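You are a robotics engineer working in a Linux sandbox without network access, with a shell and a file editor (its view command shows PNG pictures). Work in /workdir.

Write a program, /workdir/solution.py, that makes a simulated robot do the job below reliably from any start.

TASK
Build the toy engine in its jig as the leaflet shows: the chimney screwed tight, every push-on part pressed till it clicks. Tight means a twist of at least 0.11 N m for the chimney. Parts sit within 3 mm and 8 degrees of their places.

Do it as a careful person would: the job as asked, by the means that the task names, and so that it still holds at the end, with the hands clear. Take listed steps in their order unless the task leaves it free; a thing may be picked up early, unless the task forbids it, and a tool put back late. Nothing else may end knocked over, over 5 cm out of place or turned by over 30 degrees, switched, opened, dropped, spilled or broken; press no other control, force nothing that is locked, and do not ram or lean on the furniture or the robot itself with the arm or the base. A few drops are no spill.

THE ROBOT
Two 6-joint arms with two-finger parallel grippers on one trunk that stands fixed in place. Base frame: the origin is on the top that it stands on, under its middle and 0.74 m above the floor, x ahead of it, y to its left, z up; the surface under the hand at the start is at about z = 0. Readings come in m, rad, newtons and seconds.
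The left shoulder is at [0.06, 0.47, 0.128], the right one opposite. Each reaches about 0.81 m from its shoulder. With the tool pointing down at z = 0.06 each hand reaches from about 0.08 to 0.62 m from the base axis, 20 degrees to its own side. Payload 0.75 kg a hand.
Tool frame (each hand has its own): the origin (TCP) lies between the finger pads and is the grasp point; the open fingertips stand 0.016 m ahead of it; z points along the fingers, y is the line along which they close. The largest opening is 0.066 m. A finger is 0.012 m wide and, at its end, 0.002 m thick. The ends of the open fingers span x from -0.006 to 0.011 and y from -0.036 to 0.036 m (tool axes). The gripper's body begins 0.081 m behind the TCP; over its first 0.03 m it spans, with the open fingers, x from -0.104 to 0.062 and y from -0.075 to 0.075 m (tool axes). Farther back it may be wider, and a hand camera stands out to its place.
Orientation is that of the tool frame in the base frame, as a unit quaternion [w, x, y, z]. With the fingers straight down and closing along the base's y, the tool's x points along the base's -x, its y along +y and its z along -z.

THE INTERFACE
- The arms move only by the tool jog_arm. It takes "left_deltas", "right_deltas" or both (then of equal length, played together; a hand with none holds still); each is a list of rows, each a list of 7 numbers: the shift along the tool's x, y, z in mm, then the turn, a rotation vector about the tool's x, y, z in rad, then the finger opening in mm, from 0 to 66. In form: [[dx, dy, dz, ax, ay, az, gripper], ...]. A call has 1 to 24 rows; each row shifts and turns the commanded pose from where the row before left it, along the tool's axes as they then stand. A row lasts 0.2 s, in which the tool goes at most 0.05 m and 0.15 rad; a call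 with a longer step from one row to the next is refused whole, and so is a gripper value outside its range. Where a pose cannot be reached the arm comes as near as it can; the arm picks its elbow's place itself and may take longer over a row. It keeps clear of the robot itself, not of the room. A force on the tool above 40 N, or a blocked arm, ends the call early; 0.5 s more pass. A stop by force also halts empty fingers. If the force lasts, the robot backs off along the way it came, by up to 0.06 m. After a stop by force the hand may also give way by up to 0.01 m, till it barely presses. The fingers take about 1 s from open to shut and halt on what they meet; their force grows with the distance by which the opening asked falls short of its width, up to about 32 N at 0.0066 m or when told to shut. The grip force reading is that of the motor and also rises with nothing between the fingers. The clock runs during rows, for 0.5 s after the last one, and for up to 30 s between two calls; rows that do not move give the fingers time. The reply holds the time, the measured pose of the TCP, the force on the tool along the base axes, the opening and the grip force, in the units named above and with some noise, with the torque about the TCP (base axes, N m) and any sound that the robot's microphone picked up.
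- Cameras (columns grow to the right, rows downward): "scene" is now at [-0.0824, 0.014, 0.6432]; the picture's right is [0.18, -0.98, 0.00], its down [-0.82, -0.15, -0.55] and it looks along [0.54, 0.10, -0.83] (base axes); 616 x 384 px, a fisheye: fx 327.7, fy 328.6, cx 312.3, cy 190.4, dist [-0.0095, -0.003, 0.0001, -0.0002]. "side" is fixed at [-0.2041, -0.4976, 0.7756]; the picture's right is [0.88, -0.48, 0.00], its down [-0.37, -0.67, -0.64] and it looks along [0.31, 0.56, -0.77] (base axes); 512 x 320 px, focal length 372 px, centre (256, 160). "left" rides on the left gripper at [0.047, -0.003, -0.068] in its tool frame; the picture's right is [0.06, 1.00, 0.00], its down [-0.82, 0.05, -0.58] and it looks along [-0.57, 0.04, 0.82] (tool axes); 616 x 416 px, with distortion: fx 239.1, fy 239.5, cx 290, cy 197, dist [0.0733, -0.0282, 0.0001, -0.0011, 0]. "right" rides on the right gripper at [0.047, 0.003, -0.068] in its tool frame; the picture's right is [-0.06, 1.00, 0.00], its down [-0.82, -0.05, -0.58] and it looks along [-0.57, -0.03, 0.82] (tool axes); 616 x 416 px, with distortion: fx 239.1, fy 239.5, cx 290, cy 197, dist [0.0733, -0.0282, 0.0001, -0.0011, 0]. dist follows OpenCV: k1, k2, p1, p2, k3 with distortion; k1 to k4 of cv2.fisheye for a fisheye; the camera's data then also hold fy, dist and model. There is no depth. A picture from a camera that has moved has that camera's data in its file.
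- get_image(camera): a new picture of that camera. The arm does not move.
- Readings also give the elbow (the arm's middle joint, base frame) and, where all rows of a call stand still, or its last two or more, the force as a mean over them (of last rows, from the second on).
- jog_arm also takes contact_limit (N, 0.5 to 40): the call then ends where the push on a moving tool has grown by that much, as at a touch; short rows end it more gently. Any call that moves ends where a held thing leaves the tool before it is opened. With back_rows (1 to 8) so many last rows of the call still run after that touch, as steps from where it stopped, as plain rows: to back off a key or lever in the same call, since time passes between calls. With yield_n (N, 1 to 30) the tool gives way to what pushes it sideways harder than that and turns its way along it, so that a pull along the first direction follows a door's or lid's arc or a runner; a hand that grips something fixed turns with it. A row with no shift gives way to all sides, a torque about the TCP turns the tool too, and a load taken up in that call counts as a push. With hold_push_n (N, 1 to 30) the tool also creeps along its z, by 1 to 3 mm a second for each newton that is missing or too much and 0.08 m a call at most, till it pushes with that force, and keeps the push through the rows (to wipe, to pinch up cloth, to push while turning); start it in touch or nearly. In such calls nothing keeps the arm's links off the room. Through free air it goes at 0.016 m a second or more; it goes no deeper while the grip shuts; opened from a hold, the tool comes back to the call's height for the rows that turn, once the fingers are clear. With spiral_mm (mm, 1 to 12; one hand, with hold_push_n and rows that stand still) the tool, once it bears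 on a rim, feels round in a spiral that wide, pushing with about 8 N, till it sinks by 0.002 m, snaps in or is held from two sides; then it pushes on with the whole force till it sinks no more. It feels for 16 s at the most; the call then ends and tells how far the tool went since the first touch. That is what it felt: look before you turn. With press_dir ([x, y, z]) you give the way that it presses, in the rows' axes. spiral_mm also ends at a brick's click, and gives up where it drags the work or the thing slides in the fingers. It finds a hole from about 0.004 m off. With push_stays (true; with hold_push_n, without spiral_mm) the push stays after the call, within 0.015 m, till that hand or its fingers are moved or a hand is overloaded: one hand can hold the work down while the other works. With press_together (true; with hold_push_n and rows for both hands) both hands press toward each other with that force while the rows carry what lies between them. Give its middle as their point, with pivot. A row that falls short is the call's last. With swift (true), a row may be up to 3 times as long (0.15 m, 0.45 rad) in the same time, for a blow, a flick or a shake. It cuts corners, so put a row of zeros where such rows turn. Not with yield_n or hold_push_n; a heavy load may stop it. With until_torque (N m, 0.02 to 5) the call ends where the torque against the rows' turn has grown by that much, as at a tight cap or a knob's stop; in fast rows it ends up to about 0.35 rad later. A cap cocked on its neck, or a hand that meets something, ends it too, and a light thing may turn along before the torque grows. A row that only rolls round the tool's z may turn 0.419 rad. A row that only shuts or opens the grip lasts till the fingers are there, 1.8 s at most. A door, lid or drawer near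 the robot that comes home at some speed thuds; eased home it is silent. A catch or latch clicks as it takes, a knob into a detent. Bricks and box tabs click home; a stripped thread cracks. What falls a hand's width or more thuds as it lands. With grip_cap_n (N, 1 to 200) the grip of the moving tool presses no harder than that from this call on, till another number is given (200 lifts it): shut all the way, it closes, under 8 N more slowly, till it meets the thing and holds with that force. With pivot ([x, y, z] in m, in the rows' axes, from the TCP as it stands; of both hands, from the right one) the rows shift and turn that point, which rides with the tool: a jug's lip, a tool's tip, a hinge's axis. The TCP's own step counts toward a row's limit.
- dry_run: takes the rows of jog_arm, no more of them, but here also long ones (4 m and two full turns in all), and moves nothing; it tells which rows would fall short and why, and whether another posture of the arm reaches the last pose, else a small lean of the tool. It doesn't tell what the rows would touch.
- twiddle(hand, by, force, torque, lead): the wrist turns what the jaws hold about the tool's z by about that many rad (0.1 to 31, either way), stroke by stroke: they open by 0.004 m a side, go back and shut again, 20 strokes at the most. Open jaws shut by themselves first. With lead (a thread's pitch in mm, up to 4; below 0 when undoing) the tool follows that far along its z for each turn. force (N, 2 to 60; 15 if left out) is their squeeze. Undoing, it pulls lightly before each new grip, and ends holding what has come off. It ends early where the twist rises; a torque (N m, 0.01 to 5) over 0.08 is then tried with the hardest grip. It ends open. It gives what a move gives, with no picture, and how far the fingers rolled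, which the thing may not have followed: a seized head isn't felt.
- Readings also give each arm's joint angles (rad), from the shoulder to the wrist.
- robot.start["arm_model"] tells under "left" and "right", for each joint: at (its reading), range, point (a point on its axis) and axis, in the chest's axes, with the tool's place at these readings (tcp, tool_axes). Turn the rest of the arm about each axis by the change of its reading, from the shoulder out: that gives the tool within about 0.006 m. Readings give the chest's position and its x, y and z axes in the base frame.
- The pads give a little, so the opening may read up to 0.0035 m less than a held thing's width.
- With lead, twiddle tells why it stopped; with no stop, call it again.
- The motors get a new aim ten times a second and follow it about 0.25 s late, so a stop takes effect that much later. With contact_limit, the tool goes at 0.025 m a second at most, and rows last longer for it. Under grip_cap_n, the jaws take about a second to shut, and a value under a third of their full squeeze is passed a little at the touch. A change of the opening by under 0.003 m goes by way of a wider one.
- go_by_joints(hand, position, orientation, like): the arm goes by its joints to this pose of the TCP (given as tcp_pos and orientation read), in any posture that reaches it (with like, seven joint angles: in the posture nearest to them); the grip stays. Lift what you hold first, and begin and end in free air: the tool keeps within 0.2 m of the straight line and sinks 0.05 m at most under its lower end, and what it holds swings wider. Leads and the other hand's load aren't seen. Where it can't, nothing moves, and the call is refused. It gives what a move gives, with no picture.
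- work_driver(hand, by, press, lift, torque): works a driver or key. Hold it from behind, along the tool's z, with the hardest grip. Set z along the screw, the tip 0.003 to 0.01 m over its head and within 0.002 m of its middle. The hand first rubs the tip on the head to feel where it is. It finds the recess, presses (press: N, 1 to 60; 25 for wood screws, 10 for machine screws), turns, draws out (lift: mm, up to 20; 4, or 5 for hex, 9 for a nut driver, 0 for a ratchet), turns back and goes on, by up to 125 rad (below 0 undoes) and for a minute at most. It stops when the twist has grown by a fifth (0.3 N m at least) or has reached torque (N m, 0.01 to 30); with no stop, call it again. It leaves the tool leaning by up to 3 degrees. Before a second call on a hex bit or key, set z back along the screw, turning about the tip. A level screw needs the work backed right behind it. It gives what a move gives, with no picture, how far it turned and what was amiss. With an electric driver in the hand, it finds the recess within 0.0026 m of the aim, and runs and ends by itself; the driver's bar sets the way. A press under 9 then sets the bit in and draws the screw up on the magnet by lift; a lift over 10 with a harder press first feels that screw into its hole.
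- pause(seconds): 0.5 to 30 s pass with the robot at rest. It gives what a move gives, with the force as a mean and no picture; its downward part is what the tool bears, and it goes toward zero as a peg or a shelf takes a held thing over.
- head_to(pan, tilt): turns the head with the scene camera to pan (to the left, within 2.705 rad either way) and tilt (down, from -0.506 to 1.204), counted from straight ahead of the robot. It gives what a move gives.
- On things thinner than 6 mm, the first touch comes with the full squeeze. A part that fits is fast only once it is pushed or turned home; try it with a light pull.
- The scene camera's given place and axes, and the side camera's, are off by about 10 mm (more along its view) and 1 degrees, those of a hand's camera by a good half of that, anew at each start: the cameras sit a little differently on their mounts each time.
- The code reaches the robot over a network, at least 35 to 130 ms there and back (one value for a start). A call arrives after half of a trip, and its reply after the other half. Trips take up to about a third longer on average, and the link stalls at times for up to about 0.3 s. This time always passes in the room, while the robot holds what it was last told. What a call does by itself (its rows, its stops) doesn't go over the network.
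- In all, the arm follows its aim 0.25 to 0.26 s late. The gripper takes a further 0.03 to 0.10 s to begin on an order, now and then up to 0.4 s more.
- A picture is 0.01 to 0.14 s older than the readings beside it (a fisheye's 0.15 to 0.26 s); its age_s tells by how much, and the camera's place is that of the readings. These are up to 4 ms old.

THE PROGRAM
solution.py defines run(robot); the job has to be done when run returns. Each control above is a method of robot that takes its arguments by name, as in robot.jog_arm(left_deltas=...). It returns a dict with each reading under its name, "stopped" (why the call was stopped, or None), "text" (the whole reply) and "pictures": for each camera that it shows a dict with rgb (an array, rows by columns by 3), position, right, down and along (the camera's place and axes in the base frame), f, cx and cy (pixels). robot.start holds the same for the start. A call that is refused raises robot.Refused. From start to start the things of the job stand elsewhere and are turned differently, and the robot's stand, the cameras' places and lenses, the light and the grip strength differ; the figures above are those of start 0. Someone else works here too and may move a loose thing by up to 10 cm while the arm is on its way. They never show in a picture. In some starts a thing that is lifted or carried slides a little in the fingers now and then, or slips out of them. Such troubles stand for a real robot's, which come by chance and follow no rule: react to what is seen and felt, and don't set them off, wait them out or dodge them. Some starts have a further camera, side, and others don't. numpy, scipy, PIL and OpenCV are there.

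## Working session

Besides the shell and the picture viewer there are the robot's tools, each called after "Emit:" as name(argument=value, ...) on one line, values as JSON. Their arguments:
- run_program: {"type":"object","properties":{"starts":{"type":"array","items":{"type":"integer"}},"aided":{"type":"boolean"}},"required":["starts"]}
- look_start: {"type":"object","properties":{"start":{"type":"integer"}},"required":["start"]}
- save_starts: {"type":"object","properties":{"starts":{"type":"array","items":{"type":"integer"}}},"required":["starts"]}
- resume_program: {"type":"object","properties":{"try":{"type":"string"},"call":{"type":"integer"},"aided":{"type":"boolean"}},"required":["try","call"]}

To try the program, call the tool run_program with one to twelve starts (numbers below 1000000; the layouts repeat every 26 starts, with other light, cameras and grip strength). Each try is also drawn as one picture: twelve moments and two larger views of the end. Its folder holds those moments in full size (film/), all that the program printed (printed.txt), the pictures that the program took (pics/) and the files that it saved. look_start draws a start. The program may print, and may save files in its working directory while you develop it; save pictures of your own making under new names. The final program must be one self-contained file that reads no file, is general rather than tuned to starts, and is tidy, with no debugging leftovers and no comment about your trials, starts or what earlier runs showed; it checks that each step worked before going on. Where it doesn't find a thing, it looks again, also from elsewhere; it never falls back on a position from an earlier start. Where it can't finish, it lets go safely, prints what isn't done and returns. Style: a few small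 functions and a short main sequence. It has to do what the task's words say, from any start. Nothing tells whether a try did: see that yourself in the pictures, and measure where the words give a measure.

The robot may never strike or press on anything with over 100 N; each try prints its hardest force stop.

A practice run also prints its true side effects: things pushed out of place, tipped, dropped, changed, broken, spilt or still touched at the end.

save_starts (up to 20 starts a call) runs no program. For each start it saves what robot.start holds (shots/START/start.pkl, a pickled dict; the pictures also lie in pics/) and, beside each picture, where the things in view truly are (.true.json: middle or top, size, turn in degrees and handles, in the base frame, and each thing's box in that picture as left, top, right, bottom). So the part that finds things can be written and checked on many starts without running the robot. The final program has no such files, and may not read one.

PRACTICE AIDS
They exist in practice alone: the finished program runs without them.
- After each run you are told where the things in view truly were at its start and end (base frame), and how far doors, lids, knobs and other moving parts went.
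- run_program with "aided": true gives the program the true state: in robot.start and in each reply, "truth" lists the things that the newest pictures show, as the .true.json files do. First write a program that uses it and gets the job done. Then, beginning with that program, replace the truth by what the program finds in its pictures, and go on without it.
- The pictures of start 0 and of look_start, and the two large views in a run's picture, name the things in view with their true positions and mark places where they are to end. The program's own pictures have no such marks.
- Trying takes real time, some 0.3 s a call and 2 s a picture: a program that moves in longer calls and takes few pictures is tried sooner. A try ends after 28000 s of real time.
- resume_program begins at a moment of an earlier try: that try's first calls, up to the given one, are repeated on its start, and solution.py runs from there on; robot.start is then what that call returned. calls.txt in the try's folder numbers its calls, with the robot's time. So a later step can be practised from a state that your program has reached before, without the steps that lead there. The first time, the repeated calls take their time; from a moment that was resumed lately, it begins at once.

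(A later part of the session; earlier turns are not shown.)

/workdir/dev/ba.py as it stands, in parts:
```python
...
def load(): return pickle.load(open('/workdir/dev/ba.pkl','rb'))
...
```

```bash
cd /workdir && sed -n 271,375p runs/054_start224/log.txt | cut -c1-230; grep learnt runs/054_start2{24,50}/log.txt
```

```text
[432] CHECKPOINT before footplate real 645 cpu 66 sim 587
[435] grasp 24.92 True 58 [-12.55 0. 28.16 31.26 0. 177.27] [ [289., 444., 139.] ,  [265., 306., 116.] ,  [240., 169., 94.] ,  [240., 169., 94.] ]
[437] explain 0.51 [( 0.55 ,  [2., 1., 0., 0., 0., 0.]  , ( 0.25 ,  [-39., 1., 0., 0., 0., 0.]  , ( 0.25 ,  [43., 1., 0., 0., 0., 0.]  ]
[437] see footplate 0.75 457 [ 0.08 -0. 0.12 0.03 -0.26 0. ]
[440] see footplate 0.76 453 [ 0.14 0.18 0.27 0.05 -0.11 0.06]
[444] gripped 57.0 [0.05 0.78 0.12]
[446] held [ 0.8 ] [ 0.32 -0.03 -0.04 0. 0.11 -0.05]
[447] way [ [236., 147., 120.] ,  [181., 83., 120.] ,  [125., 18., 120.] ,  [125., 18., 95.] ]
[450] held [ 0.76 ] [-0.17 -0.03 -0.06 -0.03 0.03 -0.02]
[450] engine 0.61 99 [0.55 0.6 1.01] [ 0.29 0.15 -0.51 -0. -0.01 -0.01]
[452] held [ 0.75 ] [-0. -0. -0. -0.04 0.01 0. ]
[452] engine 0.0 0 [0.85 0.88 0.73] [ 0. -0. -0. 0. -0. -0.]
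[457] held [ 0.77 ] [ 0. 0.01 0. -0.03 -0.03 -0.02]
[457] engine 0.0 0 [0.75 0.78 0.63] [ 0. -0. 0. 0. 0. 0.]
[457] hold 6.59
[458] entry [ 0.56 0.32 7.65 0.21 0.03 -0.01]
[459] down 4.5 [-0.38 0.07 6.42 0.13 0.11 0.01]
[460] down 2 [-1.07 0.72 5.96 0.31 0.27 0.14]
[461] push 4 [ 0.91 -0.13 2.29 0.13 -0.56 0.01] [-0.15, -0.4, -0.48]
[462]  >> jog_arm ["left hand out of reach, approached as far as the arm can: row 2 (row 2: the arm would meet the robot's body; short by 0.004 m and 0.0 rad "]
[463] TROUBLE footplate out of reach [ 88.27 20.24 82.83 120. 124.38 -13.16] 57.2
[465] held [ 0.15 ,  0.69 ] [-6.7 0.5 -4.13 0.07 19.99 1.13]
[466] spot -11.99 [-41.98 278.18 0.28 -0.01 -0.02 66.05] True
[468] held [ 0.71 ] [-0.01 0.1 0.18 0.13 -0.25 0.16]
[477] grasp 22.56 True 58 [-15.3 -0.7 26.98 0. -3.93 179.96] [ [-49., 265., 85.] ,  [-47., 264., 91.] ,  [-45., 263., 97.] ,  [-45., 263., 97.] ]
[479] explain 0.39 [( 0.42 ,  [ 3., 1., 0., 0., 0., -0.]  , ( 0.24 ,  [44., 1., 0., 0., 0., -0.]  , ( 0.22 ,  [-38., 1., 0., 0., 0., -0.]  ]
[479] see footplate 0.72 434 [ 0.04 -0.01 0.46 -0.01 0.14 0.01]
[482] see footplate 0.77 448 [-0.15 0.11 0.32 -0.01 0.06 -0.09]
[487] gripped 57.1 [0.36 0.54 0.14]
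[489] held [ 0.74 ] [-0.12 -0.14 -0.69 -0.01 -0.48 0.02]
[490] way [ [-47., 267., 120.] ,  [ 99., 141., 120.] ,  [125., 16., 120.] ,  [125., 16., 95.] ]
[493] held [ 0.72 ] [ 0.06 0.03 0.06 0.03 -0.05 0. ]
[493] engine 0.54 166 [0.26 0.34 0.61] [ 0.09 -0.35 0.25 -0.03 0.03 -0.04]
[495] held [ 0.72 ] [-0.11 -0.1 -0.25 -0.04 0.17 -0.07]
[495] engine 0.0 0 [0.9 0.9 0.71] [-0. -0. 0. 0. 0. -0.]
[502] held [ 0.72 ] [-0.03 -0. -0.03 -0.02 0.01 -0. ]
[502] engine 0.0 0 [0.79 0.8 0.61] [ 0. -0. -0. -0. -0. 0.]
[502] hold 4.77
[505] entry [-0.51 -0.13 7.07 -0.06 0.11 -0.21]
[506] down 4.5 [-1.08 0.02 3.89 -0.06 0.27 -0.04]
[507] down 2 [-0.88 0.02 3.69 -0.06 0.27 -0.04]
[508] push 4 [ 0.19 0.12 2.34 -0.06 -0.06 -0.05] [-0.01, -3.88, 1.92]
[509] push 8 [ 0.29 0.02 2.15 -0.06 -0.06 -0.05] [-0.23, -2.03, 1.56]
[510] push 12 [ 0.52 -0.47 0.57 -0.23 0.1 -0.04] [-0.3, -6.6, 5.52]
[511]  >> jog_arm ['heard: snap']
[511] push 16 [ 0.14 -0.27 0.1 -0.23 0.26 -0.04] [-0.86, -7.37, 3.43]
[517] CHECKPOINT before boiler real 764 cpu 78 sim 703
[518] grasp 24.72 True 36 [ 18.7 0. 31. 0. -0. 180. ] [ [ 88., 9., 150.] ,  [123., 117., 150.] ,  [158., 224., 150.] ,  [158., 224., 101.] ]
[520] explain 0.35 [( 0.38 ,  [0., 2., 0., 0., 0., 1.]  , ( 0.06 ,  [ -30., 2., 0., -0., -0., -179.]  , ( 0.06 ,  [ 61., 3., 0., -0., -0., -179.]  ]
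[520] see boiler 0.68 465 [ 0.06 0. 0.11 0.04 0.07 -0.03]
[524] see boiler 0.68 462 [ 0.11 0.11 0.06 0.05 0.06 -0.13]
[528] gripped 35.4 [-0.19 -1.06 -0.18]
[530] held [ 0.56 ,  0.57 ] [-0.14 0.14 0.5 0.01 0.25 -0.05]
[531] way [ [157., 225., 95.] ,  [140., 151., 126.] ,  [124., 77., 156.] ,  [124., 77., 156.] ]
[534] held [ 0.59 ,  0.59 ] [ 0.12 0.15 0.11 0.09 -0.13 -0.08]
[534] engine 0.73 84 [0.22 0.36 0.73] [-0.59 0.07 -0.29 0.02 0.02 0.02]
[540] held [ 0.57 ,  0.57 ] [ 0.16 0.04 0.12 0. -0.13 -0.08]
[540] engine 0.68 76 [0.25 0.35 0.62] [ 0.49 -0. -0.01 0. -0.08 0. ]
[546] held [ 0.57 ,  0.57 ] [ 0.04 -0. 0.01 -0.01 -0.03 -0.03]
[546] engine 0.66 65 [0.24 0.37 0.59] [ 0.18 -0.08 -0.03 0. -0.04 0.01]
[546] hold 14.02
[548] entry [-0.32 -0.28 52.74 0.06 0.27 -0.09]
[549] down 50.5 [ 0.87 0.88 50.52 0.05 0.11 -0.1 ]
[550] down 48 [ 0.83 0.69 46.75 0.06 -0.37 -0.1 ]
[551] down 41 [ 0.13 0.92 41.81 -0.03 0.03 -0.1 ]
[552] down 34 [-0.36 0.64 35.62 -0.03 0.03 -0.1 ]
[553] down 27 [-0.15 0.54 28.02 -0.03 0.03 -0.1 ]
[554] down 20 [ 0.46 0.55 22.33 -0.03 0.03 -0.1 ]
[555] down 13 [-0.83 0.46 14.43 -0.02 0.03 -0.11]
[556] down 6 [-0.4 0.34 6.86 -0.03 0.19 -0.03]
[557] push 4 [ 0.17 0.44 4.92 -0.02 -0.13 -0.03] [0.13, -0.7, 2.18]
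[558] push 8 [ 1.59 1.09 0.47 0.05 -0.54 0.21] [0.22, 0.57, 7.14]
[560] held [ 0.57 ,  0.58 ] [-0.27 -0.02 0.28 -0.04 0.65 0.12]
[560] engine 0.72 120 [0.17 0.15 0.39] [ 0.88 0.38 -0.14 -0.03 -0.05 -0.01]
[560] relaxed [0.47 0.65 1.36 0.04 0.17 0.42]
[566] engine 0.69 236 [0.25 0.14 0.44] [-0.29 -0.11 0.13 -0.11 0.04 -0.07]
[566] SEAT boiler 0.71 [-0.11 0.45 0.37 -0.51 0.52 0.3 ]
[566] CHECKPOINT before chimney real 830 cpu 82 sim 765
[567] grasp 24.98 True 20 [ 0. -0. 24. 0. -0. 180.] [ [ 80., 77., 140.] ,  [ 78., 160., 117.] ,  [ 76., 243., 94.] ,  [ 76., 243., 94.] ]
[569] explain 0.42 [( 0.46 ,  [ 0., 1., -0., 0., 0., 37.]  , ( 0.46 ,  [ 0., 1., 0., 0., 0., -38.]  , ( 0.42 ,  [ 0., 1., -0., 0., 0., 28.]  ]
[569] see chimney 0.67 129 [ 0.02 0.01 -0.28 0. -0.02 -0.03]
[572] see chimney 0.64 160 [ 0.04 0.02 0. 0. -0.01 0. ]
[575] gripped 18.5 [-0.5 0.4 -0.12]
[577] held [ 0.58 ,  0.65 ] [ 0.5 0.09 0.68 0.02 0.03 -0. ]
[578] way [ [ 74., 243., 95.] ,  [ 99., 165., 123.] ,  [124., 87., 151.] ,  [124., 87., 151.] ]
[581] held [ 0.65 ] [ 0.72 0.01 0.46 0.04 -0.82 0. ]
[581] engine 0.67 177 [0.2 0.25 0.53] [ 0.12 0.21 -0.44 -0.12 0.05 -0.07]
[584] held [ 0.62 ] [-0.01 -0. 0.04 -0.01 0.05 -0. ]
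[584] engine 0.61 194 [0.21 0.22 0.43] [-0.05 0.51 -0. 0.04 0.01 -0.07]
[590] held [ 0.65 ] [-0.02 -0.01 0.01 0. 0.03 0. ]
[590] engine 0.59 200 [0.19 0.22 0.36] [ 0.24 -0.08 0.08 -0.01 -0.03 0.04]
[590] hold 6.61
[592] entry [ 0.13 -0.01 10.26 0.14 -0.06 -0.05]
[593] down 8.5 [ 0.04 -0. 8.36 0.14 -0.06 -0.05]
[594] down 6 [ 0.04 0.1 6.07 0.14 -0.06 -0.05]
[595] push 4 [ 0.81 0.01 4.8 0.14 -0.22 -0.05] [-0.07, -2.35, 9.19]
[596] push 8 [ 0.82 -0.09 4.6 0.14 -0.22 -0.13] [-0.13, -0.52, 14.21]
[598] held [ 0.65 ] [-0.12 -0.03 -0.1 -0. -0.07 0. ]
[598] engine 0.6 213 [0.18 0.22 0.39] [-0.05 -0.23 0.18 -0.05 0.03 -0.01]
[598] relaxed [ 0.71 -0.23 4.64 0.19 -0.32 -0.12]
[604]  >> jog_arm ['stopped in row 4 (left hand : the torque grew by the amount asked; the commanded pose is now the measured one']
[604] stroke 0 False 19.3 [-0.58 0.22 0.69] 0.01
[635]  >> jog_arm ['left hand out of reach, approached as far as the arm can: row 12 (row 12: joint 6 at its end (1 is at the shoulder ; short by 0.001 m and 0.07 rad ']
[636] TROUBLE chimney out of reach [ 81.53 89.55 132.54 -123.6 128.92 2.76] 19.0
[637]  >> jog_arm ['left hand out of reach, approached as far as the arm can: row 1 (row 1: joint 6 at its end (1 is at the shoulder ; short by 0.008 m and 0.087 rad ']
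runs/054_start224/log.txt:[44] learnt [75.37 29.95 0.21 -0.01 -0.03 90.12] [-0.08 0.1 0.11 -0.1 2.99 -1.13] [ 2.16 4.62 7.78 0.3 -0.43 -0. ]
runs/054_start224/log.txt:[70] learnt [82.58 30.42 0.3 -0.01 -0.02 91.05] [ 1.2 -0.01 0.12 -1.38 -1.39 2.08] [-1.58 0.17 -4.79 0.2 -0.56 -0.19]
runs/054_start250/log.txt:[44] learnt [75.57 29.27 0.16 0. -0.03 90.08] [-0.07 -0.03 0.05 -0.17 2.98 -1. ] [ 4.03 1.66 -3.98 0.15 0.09 -0.35]
runs/054_start250/log.txt:[70] learnt [82.88 30.13 0.32 -0.02 -0.03 90.98] [ 1.14 0.01 0.15 -1.33 -1.42 1.95] [ 3.17 -1.9 4.04 0.18 0.01 -0.39]
```

```bash
cd /workdir && sed -n '267,$p' runs/054_start250/log.txt | grep -v "dry_run" | cut -c1-230 | head -130
```

```text
[427] CHECKPOINT before footplate real 671 cpu 67 sim 584
[430] grasp 24.92 True 58 [-12.55 0. 28.16 31.26 0. 177.27] [ [288., 445., 141.] ,  [263., 307., 117.] ,  [238., 170., 94.] ,  [238., 170., 94.] ]
[432] explain 0.51 [( 0.55 ,  [ 1., -1., 0., 0., 0., -0.]  , ( 0.25 ,  [42., -1., 0., 0., 0., -0.]  , ( 0.19 ,  [-44., -1., 0., 0., 0., -0.]  ]
[432] see footplate 0.79 514 [ 0.21 0.02 0.4 -0.2 -0.02 0.01]
[436] see footplate 0.77 480 [-0.22 0.05 0.17 0.11 -0.3 0.03]
[440] gripped 57.0 [ 0.99 0.99 -0.04]
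[442] held [ 0.8 ] [-0.13 -0. 0.17 0.09 -0.17 0.03]
[443] way [ [239., 146., 120.] ,  [182., 82., 120.] ,  [125., 18., 120.] ,  [125., 18., 95.] ]
[446] held [ 0.77 ] [ 0.04 0. -0. 0.04 0.02 -0.01]
[446] engine 0.66 81 [0.56 0.55 0.9 ] [-0.64 -0.37 0.52 0. 0.02 0.03]
[448] held [ 0.78 ] [-0.03 -0.01 -0.01 -0.03 0.03 -0.01]
[448] engine 0.0 0 [0.86 0.9 0.74] [-0. 0. 0. -0. 0. 0.]
[455] held [ 0.8 ] [-0. -0.01 0.01 -0.01 0.02 0.02]
[455] engine 0.0 0 [0.76 0.8 0.65] [-0. 0. -0. -0. 0. 0.]
[455] hold 6.55
[457] entry [ 0.41 0.2 6.82 0.11 -0.19 -0.33]
[458]  >> jog_arm ["left hand out of reach, approached as far as the arm can: row 1 (row 1: the arm would meet the robot's body; short by 0.004 m and 0.0 rad "]
[459] TROUBLE footplate out of reach [101.31 19.37 87.26 119.95 122.6 -11.66] 57.0
[461] held [ 0.79 ] [ 0.09 0.01 -0.03 -0.01 -0.02 -0.01]
[462] spot -16.57 [ 48.09 309.58 0.32 0.05 0.01 -179.02] True
[464] held [ 0.78 ] [-0.04 -0.02 0.04 -0.06 0. -0.01]
[478] grasp 18.44 True 58 [-12.55 0. 28.16 31.26 0. 177.27] None
[484] grasp 11.93 True 58 [-13.92 0. 27.82 15.69 0. 179.32] None
[490] grasp -3.74 False 58.0 [ 3.77 -0. 24.89 0. 15. 0. ] None
[496] grasp -4.75 False 58.0 [ -0.67 0. 26.08 -23.49 -0. -178.46] None
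[502] grasp -6.0 False 58.0 [ 1.01 0. 26.03 -46.59 -0. -173.87] None
[508] grasp -6.0 False 58.0 [ 4.99 -0. 23.73 0. 30. 0. ] None
[514] grasp -10.43 False 58.0 [ -2.3 0. 25.69 0. -0. -180. ] None
[520] grasp -10.5 False 58.0 [34.52 -0. 25.69 0. -0. 0. ] None
[526] grasp -10.8 False 58.0 [ 2.51 0. 25.6 -67.43 -0. -166.89] None
[532] grasp -10.92 False 58.0 [ 29.92 0. 25.69 0. -0. -180. ] None
[538] grasp -13.5 False 58.0 [ 31.55 0. 26.08 -23.49 -0. -178.46] None
[544] grasp -13.5 False 58.0 [36. -0. 24.89 0. 15. 0. ] None
[544] TROUBLE footplate the hand cannot get at it [ 60.08 307.02 89.07 -2.59 160.33 -1.32] 65.9
[555] explain 0.51 [( 0.51 ,  [ 3., 4., 0., 0., 0., -0.]  , ( 0.26 ,  [-11., -2., 48., 176., -10., 29.]  , ( 0.23 ,  [-44., 4., 0., 0., 0., 180.]  ]
[555] FOUND footplate 0.51 [ 45.15 305.66 0. -0. -0. -179.08]
[556] grasp 20.83 True 58 [-13.92 0. 27.82 15.69 0. 179.32] [ [107., 359., 157.] ,  [ 83., 283., 127.] ,  [ 47., 306., 97.] ,  [ 47., 306., 97.] ]
[558] explain 0.52 [( 0.52 ,  [-2., 0., 0., 0., 0., 0.]  , ( 0.26 ,  [39., 0., 0., 0., 0., 0.]  , ( 0.23 ,  [-43., -0., 0., 0., 0., 0.]  ]
[558] see footplate 0.86 469 [-0.02 -0. -0.05 0.04 -0.05 0. ]
[563] see footplate 0.85 465 [-0.11 -0.34 0.15 0.03 -0.09 0. ]
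[570] gripped 56.9 [-1.18 1.33 -0.05]
[572] held [ 0.81 ] [0.99 0.15 0.64 0.07 0.03 0.1 ]
[573] way [ [ 60., 307., 120.] ,  [ 93., 162., 120.] ,  [126., 16., 120.] ,  [126., 16., 95.] ]
[576] held [ 0.79 ] [ 0.17 0.03 -0.04 0.16 -0.09 -0.01]
[576] engine 0.6 197 [0.28 0.33 0.59] [ 0.13 -0.13 -0.14 -0.01 -0.02 0.03]
[580] held [ 0.79 ] [-0.02 -0.01 -0.05 0.08 0.05 -0.03]
[580] engine 0.0 0 [0.9 0.92 0.73] [-0. -0. 0. 0. -0. 0.]
[587] held [ 0.78 ] [-0.02 -0.02 -0.04 0.05 0.02 -0.01]
[587] engine 0.0 0 [0.78 0.81 0.63] [ 0. -0. 0. -0. -0. -0.]
[587] hold 4.89
[589] entry [ 0.03 -0.03 6.62 -0.05 0.08 -0. ]
[590]  >> jog_arm ["left hand out of reach, approached as far as the arm can: row 1 (row 1: the arm would meet the robot's body; short by 0.006 m and 0.017 rad "]
[591] TROUBLE footplate out of reach [104.09 20.28 87.95 123.62 125.17 -5.49] 56.9
[593] held [ 0.79 ] [-0.02 0.01 -0.05 0.07 0.01 -0.01]
[594] spot -18.05 [ 108.08 310.61 0.35 0.05 0.01 -179.02] True
[596] held [ 0.83 ] [ 0.15 -0.01 0.21 -0. 0.04 0.06]
[605] grasp 22.54 True 58 [-13.92 0. 27.82 15.69 0. 179.32] [ [121., 312., 95.] ,  [121., 311., 96.] ,  [110., 311., 97.] ,  [110., 311., 97.] ]
[607] explain 0.54 [( 0.54 ,  [ 0., -1., 0., 0., 0., -0.]  , ( 0.34 ,  [57., -1., 0., 0., 0., 0.]  , ( 0.24 ,  [-41., -1., 0., 0., 0., -0.]  ]
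[607] see footplate 0.85 468 [-0.01 -0. -0.02 -0.01 0.09 -0. ]
[612] see footplate 0.84 467 [ 0.38 -0.29 0.07 0. -0.03 0.14]
[617] gripped 57.1 [ 0.65 -0.54 -0.26]
[619] held [ 0.82 ] [-0.35 -0.07 -0.29 -0.06 -0.07 -0.2 ]
[620] way [ [120., 315., 120.] ,  [123., 165., 120.] ,  [126., 16., 120.] ,  [126., 16., 96.] ]
[623] held [ 0.78 ] [-0.1 0.02 -0.19 0.01 -0.12 -0.08]
[623] engine 0.61 154 [0.32 0.34 0.63] [ 0.05 0.16 0.33 0.02 -0.02 0.04]
[626] held [ 0.78 ] [-0.05 -0.01 -0.04 0.02 0.02 -0.02]
[626] engine 0.0 0 [0.9 0.92 0.73] [ 0. -0. 0. -0. 0. 0.]
[633] held [ 0.78 ] [-0.01 -0. 0.01 -0. 0. 0.02]
[633] engine 0.0 0 [0.79 0.81 0.63] [ 0. -0. 0. -0. -0. 0.]
[633] hold 5.96
[635] entry [-0.33 -0.39 7.65 -0.16 0.16 0.08]
[636] down 4.5 [-0.14 -0.46 7.35 -0.15 0.17 0.16]
[637] down 2 [ 0.35 -0.44 7.02 -0.15 0. 0.25]
[638] push 4 [ 3.05 -0.31 5.86 -0.06 -0.57 0.15] [0.05, 2.42, 0.43]
[639] push 8 [ 3.68 -0.27 5.27 -0.15 -0.81 0.16] [0.12, -1.84, 1.6]
[641] held [ 0.78 ] [ 0.01 0.01 0.01 -0.01 -0.01 0.01]
[641] engine 0.0 0 [1.3 1.32 1.22] [-0. -0. -0. -0. 0. -0.]
[641] relaxed [ 0.88 -0.19 7.83 -0.07 -0.25 0.24]
[648] held [ 0.78 ] [ 0.01 -0. -0.01 0.02 0.04 0. ]
[648] engine 0.0 0 [0.79 0.82 0.63] [-0. -0. -0. 0. -0. 0.]
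[648] hold 5.97
[650] entry [-0.01 -0.16 6.93 -0.07 -0.22 0. ]
[651]  >> jog_arm ["left hand out of reach, approached as far as the arm can: row 1 (row 1: the arm would meet the robot's body; short by 0.004 m and 0.0 rad "]
[652] TROUBLE footplate out of reach [102.97 21.56 86.49 123.5 126.24 -6.07] 57.1
[654] held [ 0.79 ] [-0. 0. -0.07 0.03 -0.01 -0. ]
[655] spot -17.93 [108.08 310.61 0.35 0. -0.03 0.98] True
[657] held [ 0.78 ] [ 0.22 0.04 0.25 0.04 0. -0.08]
[666] grasp 23.42 True 58 [-13.92 0. 27.82 15.69 0. 179.32] [ [ 93., 312., 95.] ,  [100., 311., 96.] ,  [106., 311., 97.] ,  [106., 311., 97.] ]
[668] explain 0.6 [( 0.6 ,  [0., 2., 0., 0., 0., 0.]  , ( 0.33 ,  [58., 2., 0., 0., 0., 0.]  , ( 0.25 ,  [-41., 2., 0., 0., 0., 0.]  ]
[668] see footplate 0.85 467 [-0.06 -0. -0.2 0.02 -0.23 0. ]
[671] see footplate 0.82 467 [-0.45 -0.23 0.32 -0.04 -0.19 0.08]
[674] gripped 57.1 [ 0.15 -0.26 -0.77]
[676] held [ 0.78 ] [-0.36 -0.05 -0.3 -0. -0.59 -0.24]
[677] way [ [ 93., 313., 120.] ,  [109., 165., 120.] ,  [125., 17., 120.] ,  [125., 17., 95.] ]
[680] held [ 0.77 ] [ 0.2 0.02 -0.05 0.05 0.07 -0.03]
[680] engine 0.61 135 [0.42 0.42 0.78] [-0.07 -0.05 -0.21 0. 0. -0.02]
[685] held [ 0.79 ] [-0.02 -0.03 -0.04 -0.01 0.06 0.01]
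[685] engine 0.0 0 [0.9 0.92 0.73] [-0. 0. 0. 0. 0. -0.]
[688] held [ 0.79 ] [-0.01 -0. -0. -0.01 -0.01 -0.01]
[688] engine 0.0 0 [0.78 0.81 0.64] [0. 0. 0. 0. 0. 0.]
[688] hold 5.37
[690] entry [-0.4 -0.24 7.34 -0.05 -0.04 -0.14]
[691]  >> jog_arm ["left hand out of reach, approached as far as the arm can: row 1 (row 1: the arm would meet the robot's body; short by 0.006 m and 0.017 rad "]
[692] TROUBLE footplate out of reach [103.99 18.17 85.68 122.97 126.27 -5.67] 57.1
[694] held [ 0.78 ] [ 0.13 0.06 0.08 0.04 -0.1 0.05]
[695] spot -18.0 [108.08 310.61 0.35 0. -0.03 0.98] True
[697] held [ 0.79 ] [-0.06 -0.05 -0.01 0. -0.07 -0.05]
[706] grasp 23.42 True 58 [-13.92 0. 27.82 15.69 0. 179.32] [ [ 94., 311., 95.] ,  [100., 311., 96.] ,  [106., 311., 97.] ,  [106., 311., 97.] ]
[708] explain 0.59 [( 0.59 ,  [ 1., -1., 0., 0., 0., -0.]  , ( 0.32 ,  [42., -1., 0., 0., 0., -0.]  , ( 0.25 ,  [-40., -0., 0., 0., 0., -0.]  ]
[708] see footplate 0.84 464 [-0.04 -0. -0.16 0.01 -0.22 -0. ]
[711] see footplate 0.83 467 [-0.61 0.05 0.26 -0.02 -0.23 -0.04]
[714] gripped 56.8 [ 0.04 -0.74 0.14]
[716] held [ 0.79 ] [-0.4 0.11 -0.16 0.01 -0.14 0.23]
[717] way [ [ 94., 310., 120.] ,  [110., 163., 120.] ,  [126., 17., 120.] ,  [126., 17., 96.] ]
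[720] held [ 0.79 ] [0.33 0.07 0.08 0.04 0.02 0.02]
[720] engine 0.61 179 [0.35 0.32 0.63] [-0.05 0.01 0.13 -0. -0.03 0.03]
[725] held [ 0.79 ] [-0.09 -0.07 -0.12 0.02 0.09 -0.01]
[725] engine 0.0 0 [0.9 0.92 0.73] [0. 0. 0. 0. 0. 0.]
[730] held [ 0.78 ] [-0.04 -0.01 -0.03 0.02 -0. -0.01]
[730] engine 0.0 0 [0.78 0.81 0.63] [ 0. 0. -0. 0. -0. -0.]
[730] hold 5.72
[732] entry [-0.14 0.14 7.33 -0.18 0.09 -0.23]
[733] down 4.5 [-0.25 -0.56 3.93 0.2 0.09 0.21]
[734] down 2 [ 0.09 -0.45 3.67 0.28 0.01 0.04]
[735] push 4 [ 1.04 -0.15 2.2 0.18 -0.07 -0.11] [-0.53, -5.34, 1.45]
[736] push 8 [ 1.08 -0.08 2.14 0.27 -0.16 -0.04] [-0.29, -2.8, 1.16]
[737] push 12 [ 1.08 -0.08 1.94 0.27 -0.16 -0.04] [-0.19, -2.86, 1.01]
[738] push 16 [ 1.08 -0.08 1.84 0.27 -0.16 -0.04] [-0.21, -3.6, 0.83]
[739] push 20 [ 1.08 -0.08 1.74 0.27 -0.16 -0.04] [-0.1, -3.25, 0.7]
[741] held [ 0.79 ] [-0.06 0. -0.02 0.04 0.09 -0.02]
```

```bash
cd /workdir && ls -t dev | head -12; ls runs | tail -20; cat runs/052*/printed.txt | cut -c1-220 | head -70; ls runs/052*
```

```text
hooks.py
src_old7
src_old6
src_old5
src_old4
src_old3
src_old2
src_old
__pycache__
exp.py
exp_roof.py
ln.py
050_start141
051_start158
051_start170
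051_start175
051_start177
051_start178
051_start198
052_start198
053_start179
053_start181
053_start186
053_start192
053_start224
053_start250
054_start179
054_start181
054_start186
054_start192
054_start224
054_start250
calls.txt
film.png
log.txt
printed.txt
solution.py
views.pkl
```

```bash
cd /workdir && cat dev/exp.py; cat runs/052*/log.txt | cut -c1-200 | head -60; python - <<'E'
import pickle
s=pickle.load(open('/workdir/shots/16/start.pkl','rb'))
for k,v in s.items():
    if k not in('pictures','text'): print(k, str(v)[:1500])
E
```

```text
# practice harness: which tool poses near the post does the robot allow?
def lowest(arm,T,opening):
    arm.opening=opening
    way=arm.route([raised(T,90)],120)
    if way is None: return 'noik'
    down=[]; j=way[-1]+arm.offsets
    for h in range(60,-21,-5):
        j=arm.solve(raised(T,h),j)
        if j is None: break
        down.append(j-arm.offsets)
    poses=[arm.command,*[arm.chain(j)[0] for j in way+down]]
    if len(poses)>25: return 'long'
    t=arm.robot.r.dry_run(**arm.deltas(poses))['text']
    m=re.search(r'would fall short: row (\d+).*?\(row \d+: (.*?);(.*?)m',t)
    if not m: return 'ok' if len(down)==17 else 'ik%d'%len(down)
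    return '%d%s'%(60-5*(int(m.group(1))-1-len(way)),'' if 'body' in m.group(2) else '*'+m.group(2)[:12])
def _run(robot):
    bench=Bench(robot); arm=bench.work_with(True)
    bench.travel(arm,raised(bench.engine@final_tool(BODY[0],0),150)@flat(0,30))
    say('offsets',arm.offsets/DEG,'read-true',gap(arm.tool,arm.chain(arm.joints)[0])[:3])
    for part in BODY:
        for dx in ((0,15,30,45) if part.name=='footplate' else (0,)):
            for opening in (part.width,min(part.width+11,66)):
                say(part.name,'dx',dx,'open',opening,{lean:lowest(arm,bench.engine@seat_of(part)@flat(dx,0)@final_tool(part,lean),opening) for lean in (-30,-20,-10,0,10,20,30,40)})
    for part in (BODY[0],BODY[6],BODY[7]):
        for yaw in (90,-90):
            for opening in (0,41,52):
                say(part.name,'yaw',yaw,'open',opening,{lean:lowest(arm,bench.engine@seat_of(part)@flat(0,0,0,yaw*DEG)@final_tool(part,lean),opening) for lean in (-20,-10,0,10,20)})
        say(part.name,'shut',{lean:lowest(arm,bench.engine@seat_of(part)@final_tool(part,lean),0) for lean in (-30,-20,-10,0,10,20,30,40)})
    bench.park(arm)
    arm=bench.work_with(False)
    bench.travel(arm,raised(bench.engine@final_tool(WORKS[0],0),150)@flat(0,-30))
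    say('RIGHT offsets',arm.offsets/DEG,'read-true',gap(arm.tool,arm.chain(arm.joints)[0])[:3])
    for part in [*WORKS,BODY[0],*BODY[5:]]:
        for opening in (part.width,min(part.width+11,66)):
            say(part.name,'open',opening,{lean:lowest(arm,bench.engine@seat_of(part)@final_tool(part,lean)@(PAD@flat(0,0,0,np.pi*(part in BODY))@inv(PAD)),opening) for lean in (-30,-20,-10,0,10,20,30,40)})
    dump()
[447] way [ [289., 444., 141.] ,  [201., 229., 170.] ,  [114., 15., 199.] ,  [114., 15., 199.] ]
[448] offsets [-1.04 -0.22 0.17 -0.22 2.98 -0.73] read-true [ -7.85 -12.13 -0.56]
[448] footplate dx 0 open 58 {-30: '35', -20: '30', -10: '25', 0: '25', 10: '20', 20: '15', 30: '10', 40: '5'}
[448] footplate dx 0 open 66 {-30: '35', -20: '30', -10: '25', 0: '25', 10: '20', 20: '15', 30: '10', 40: '5'}
[448] footplate dx 15 open 58 {-30: '35', -20: '30', -10: '25', 0: '20', 10: '15', 20: '5', 30: '-5', 40: '-5'}
[448] footplate dx 15 open 66 {-30: '35', -20: '30', -10: '25', 0: '20', 10: '15', 20: '5', 30: '-5', 40: '-5'}
[448] footplate dx 30 open 58 {-30: '30', -20: '25', -10: '20', 0: '10', 10: '0', 20: '-5', 30: '-10', 40: 'ok'}
[448] footplate dx 30 open 66 {-30: '30', -20: '25', -10: '20', 0: '10', 10: '0', 20: '-5', 30: '-10', 40: 'ok'}
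[448] footplate dx 45 open 58 {-30: '35', -20: '25', -10: '10', 0: '-15', 10: '-20', 20: 'ok', 30: 'ok', 40: 'ok'}
[448] footplate dx 45 open 66 {-30: '35', -20: '25', -10: '10', 0: '-15', 10: '-20', 20: 'ok', 30: 'ok', 40: 'ok'}
[448] boiler dx 0 open 36 {-30: '0', -20: '-20', -10: 'ok', 0: 'ok', 10: 'ok', 20: 'ok', 30: 'ok', 40: 'ok'}
[448] boiler dx 0 open 47 {-30: '0', -20: '-20', -10: 'ok', 0: 'ok', 10: 'ok', 20: 'ok', 30: 'ok', 40: 'ok'}
[448] chimney dx 0 open 20 {-30: 'ok', -20: 'ok', -10: 'ok', 0: 'ok', 10: 'ok', 20: 'ok', 30: 'ok', 40: 'ok'}
[448] chimney dx 0 open 31 {-30: 'ok', -20: 'ok', -10: 'ok', 0: 'ok', 10: 'ok', 20: 'ok', 30: 'ok', 40: 'ok'}
[448] dome dx 0 open 19 {-30: 'ok', -20: 'ok', -10: 'ok', 0: 'ok', 10: 'ok', 20: 'ok', 30: 'ok', 40: 'ok'}
[448] dome dx 0 open 30 {-30: 'ok', -20: 'ok', -10: 'ok', 0: 'ok', 10: 'ok', 20: 'ok', 30: 'ok', 40: 'ok'}
[448] headlamp dx 0 open 14 {-30: 'ok', -20: 'ok', -10: 'ok', 0: 'ok', 10: 'ok', 20: 'ok', 30: 'ok', 40: 'ok'}
[448] headlamp dx 0 open 25 {-30: 'ok', -20: 'ok', -10: 'ok', 0: 'ok', 10: 'ok', 20: 'ok', 30: 'ok', 40: 'ok'}
[448] bunker dx 0 open 46 {-30: 'noik', -20: 'noik', -10: 'ok', 0: 'ok', 10: '-15', 20: '0', 30: '10', 40: '10'}
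[448] bunker dx 0 open 57 {-30: 'noik', -20: 'noik', -10: 'ok', 0: 'ok', 10: '-15', 20: '0', 30: '10', 40: '10'}
[448] cab dx 0 open 50 {-30: 'noik', -20: '-5', -10: '-5', 0: '-5', 10: '-5', 20: '-5', 30: '-5', 40: '0'}
[448] cab dx 0 open 61 {-30: 'noik', -20: '-5', -10: '-5', 0: '-5', 10: '-5', 20: '-5', 30: '-5', 40: '0'}
[448] roof dx 0 open 55 {-30: 'noik', -20: 'noik', -10: 'ok', 0: 'ok', 10: 'ok', 20: 'ok', 30: 'ok', 40: 'ok'}
[448] roof dx 0 open 66 {-30: 'noik', -20: 'noik', -10: 'ok', 0: 'ok', 10: 'ok', 20: 'ok', 30: 'ok', 40: 'ok'}
[448] footplate yaw 90 open 0 {-20: 'ok', -10: 'ok', 0: 'ok', 10: 'ok', 20: '20'}
[448] footplate yaw 90 open 41 {-20: 'ok', -10: 'ok', 0: 'ok', 10: 'ok', 20: '20'}
[448] footplate yaw 90 open 52 {-20: 'ok', -10: 'ok', 0: 'ok', 10: 'ok', 20: '20'}
[448] footplate yaw -90 open 0 {-20: '70', -10: '70', 0: '65', 10: '40', 20: 'ok'}
[448] footplate yaw -90 open 41 {-20: '70', -10: '70', 0: '65', 10: '40', 20: 'ok'}
[448] footplate yaw -90 open 52 {-20: '70', -10: '70', 0: '65', 10: '40', 20: 'ok'}
[448] footplate shut {-30: '35', -20: '30', -10: '25', 0: '25', 10: '20', 20: '15', 30: '10', 40: '5'}
[448] cab yaw 90 open 0 {-20: 'ok', -10: 'ok', 0: 'ok', 10: '-20', 20: '30'}
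[448] cab yaw 90 open 41 {-20: 'ok', -10: 'ok', 0: 'ok', 10: '-20', 20: '30'}
[448] cab yaw 90 open 52 {-20: 'ok', -10: 'ok', 0: 'ok', 10: '-20', 20: '30'}
[448] cab yaw -90 open 0 {-20: '65', -10: '65', 0: '60', 10: '-15', 20: 'ok'}
[448] cab yaw -90 open 41 {-20: '65', -10: '65', 0: '60', 10: '-15', 20: 'ok'}
[448] cab yaw -90 open 52 {-20: '65', -10: '65', 0: '60', 10: '-15', 20: 'ok'}
[448] cab shut {-30: 'noik', -20: '-5', -10: '-5', 0: '-5', 10: '-5', 20: '-5', 30: '-5', 40: '0'}
[448] roof yaw 90 open 0 {-20: 'ok', -10: 'ok', 0: 'ok', 10: 'ok', 20: '10'}
[448] roof yaw 90 open 41 {-20: 'ok', -10: 'ok', 0: 'ok', 10: 'ok', 20: '10'}
[448] roof yaw 90 open 52 {-20: 'ok', -10: 'ok', 0: 'ok', 10: 'ok', 20: '10'}
[448] roof yaw -90 open 0 {-20: '65', -10: '65', 0: '45', 10: 'ok', 20: 'ok'}
[448] roof yaw -90 open 41 {-20: '65', -10: '65', 0: '45', 10: 'ok', 20: 'ok'}
[448] roof yaw -90 open 52 {-20: '65', -10: '65', 0: '45', 10: 'ok', 20: 'ok'}
[448] roof shut {-30: 'noik', -20: 'noik', -10: 'ok', 0: 'ok', 10: 'ok', 20: 'ok', 30: 'ok', 40: 'ok'}
[451] way [ [ 293., -440., 144.] ,  [ 256., -110., 168.] ,  [114., 27., 192.] ,  [114., 27., 192.] ]
[452] RIGHT offsets [ 1.04 0.04 0.15 -1.26 -1.35 1.91] read-true [ 4.12 -4.77 1.15]
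[452] chassis open 40 {-30: '-15', -20: '-15', -10: '-15', 0: '-20', 10: 'ok', 20: 'ok', 30: 'noik', 40: 'noik'}
[452] chassis open 51 {-30: '-15', -20: '-15', -10: '-15', 0: '-20', 10: 'ok', 20: 'ok', 30: 'noik', 40: 'noik'}
[452] geared wheelset open 57 {-30: 'ok', -20: 'ok', -10: 'ok', 0: '-15', 10: 'ok', 20: 'ok', 30: 'noik', 40: 'noik'}
[452] geared wheelset open 66 {-30: 'ok', -20: 'ok', -10: 'ok', 0: '-15', 10: 'ok', 20: 'ok', 30: 'noik', 40: 'noik'}
[452] wheelset open 57 {-30: '-15', -20: '-20', -10: '-20', 0: 'ok', 10: 'ok', 20: 'noik', 30: 'noik', 40: 'noik'}
[452] wheelset open 66 {-30: '-15', -20: '-20', -10: '-20', 0: 'ok', 10: 'ok', 20: 'noik', 30: 'noik', 40: 'noik'}
[452] wheelset open 57 {-30: '-15', -20: 'ok', -10: 'ok', 0: 'ok', 10: 'noik', 20: 'noik', 30: 'noik', 40: 'noik'}
[452] wheelset open 66 {-30: '-15', -20: 'ok', -10: 'ok', 0: 'ok', 10: 'noik', 20: 'noik', 30: 'noik', 40: 'noik'}
[452] motor open 19.5 {-30: 'ok', -20: 'ok', -10: 'ok', 0: 'ok', 10: '-20', 20: '-15', 30: '-20', 40: 'noik'}
[452] motor open 30.5 {-30: 'ok', -20: 'ok', -10: 'ok', 0: 'ok', 10: '-20', 20: '-15', 30: '-20', 40: 'noik'}
[452] weight open 22 {-30: 'ok', -20: 'ok', -10: 'ok', 0: 'noik', 10: 'noik', 20: 'noik', 30: 'noik', 40: 'noik'}
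[452] weight open 33 {-30: 'ok', -20: 'ok', -10: 'ok', 0: 'noik', 10: 'noik', 20: 'noik', 30: 'noik', 40: 'noik'}
[452] cell open 14 {-30: '-20', -20: 'ok', -10: 'ok', 0: 'ok', 10: 'ok', 20: 'noik', 30: 'noik', 40: 'noik'}
stopped None
clock 0.0
left_tcp_pos [0.324, 0.4808, 0.3396]
left_orientation [-0.006, -0.001, 1.0, 0.0]
left_wrist_force [-0.5, 0.6, 0.5]
left_torque [-0.03, -0.02, -0.04]
left_finger_gap 0.0661
left_gripper_force 0.0
left_joint angles [-0.04, -0.243, 0.0, 1.452, 0.0, 1.944, -0.04]
left_elbow [0.0463, 0.4672, 0.4361]
right_tcp_pos [0.3952, -0.4692, 0.2031]
right_orientation [-0.007, -0.001, 1.0, 0.0]
right_wrist_force [0.5, 0.7, 0.1]
right_torque [0.01, -0.02, -0.04]
right_finger_gap 0.066
right_gripper_force 0.0
right_joint angles [0.002, -0.066, 0.0, 1.731, 0.0, 1.491, -0.003]
right_elbow [0.101, -0.4697, 0.4311]
chest position [0.0, 0.0, 0.1281]
chest axes [[1.0, 0.0, 0.0], [0.0, 1.0, 0.0], [0.0, 0.0, 1.0]]
head pan, tilt [-0.361, 1.201]
arm_model {'left': {'at': [-0.04084, -0.24208, 0.0, 1.45246, -0.00017, 1.94377, -0.03979], 'range': [[-3.05433, 3.05433], [-1.81514, 1.22173], [0.0, 0.0], [0.03491, 3.10669], [-3.05433, 3.05433], [-1.8326, 2.19911], [-3.05433, 3.05433]], 'point': [[0.06, 0.47, -0.048], [0.06, 0.47, 0.0], [0.06, 0.47, 0.0], [0.0459, 0.4694, 0.3056], [0.2329, 0.4771, 0.3761], [0.3264, 0.4809, 0.4114], [0.3251, 0.4809, 0.3066]], 'axis': [[0.0, 0.0, -1.0], [-0.0408, 0.9992, 0.0], [0.0, 0.0, 0.0], [-0.0408, 0.9992, 0.0], [-0.935, -0.0382, -0.3527], [-0.0409, 0.9992, 0.0002], [0.0125, 0.0003, 0.9999]], 'slides': [False, False, False, False, False, False, False], 'tcp': [0.324, 0.4808, 0.2116], 'tool_axes': [[-0.9999, -0.002, 0.0117], [-0.002, 1.0, -0.0003], [-0.0117, -0.0003, -0.9999]]}, 'right': {'at': [0.00209, -0.06632, 0.0, 1.73206, 0.00035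, 1.49121, -0.00297], 'range': [[-3.05433, 3.05433], [-1.81514, 1.22173], [0.0, 0.0], [0.03491, 3.10669], [-3.05433, 3.05433], [-1.8326, 2.19911], [-3.05433, 3.05433]], 'point': [[0.06, -0.47, -0.048], [0.06, -0.47, 0.0], [0.06, -0.47, 0.0], [0.0995, -0.4699, 0.3033], [0.2986, -0.4695, 0.2844], [0.3982, -0.4693, 0.2749], [0.3966, -0.4693, 0.1701]], 'axis': [[0.0, 0.0, 1.0], [-0.0021, 1.0, 0.0], [0.0, 0.0, 0.0], [-0.0021, 1.0, 0.0], [0.9955, 0.0021, -0.0949], [-0.002, 1.0, 0.0003], [-0.0155, 0.0003, -0.9999]], 'slides': [False, False, False, False, False, False, False], 'tcp': [0.3952, -0.4692, 0.0751], 'tool_axes': [[-0.9999, -0.0042, 0.0147], [-0.0042, 1.0, 0.0003], [
```

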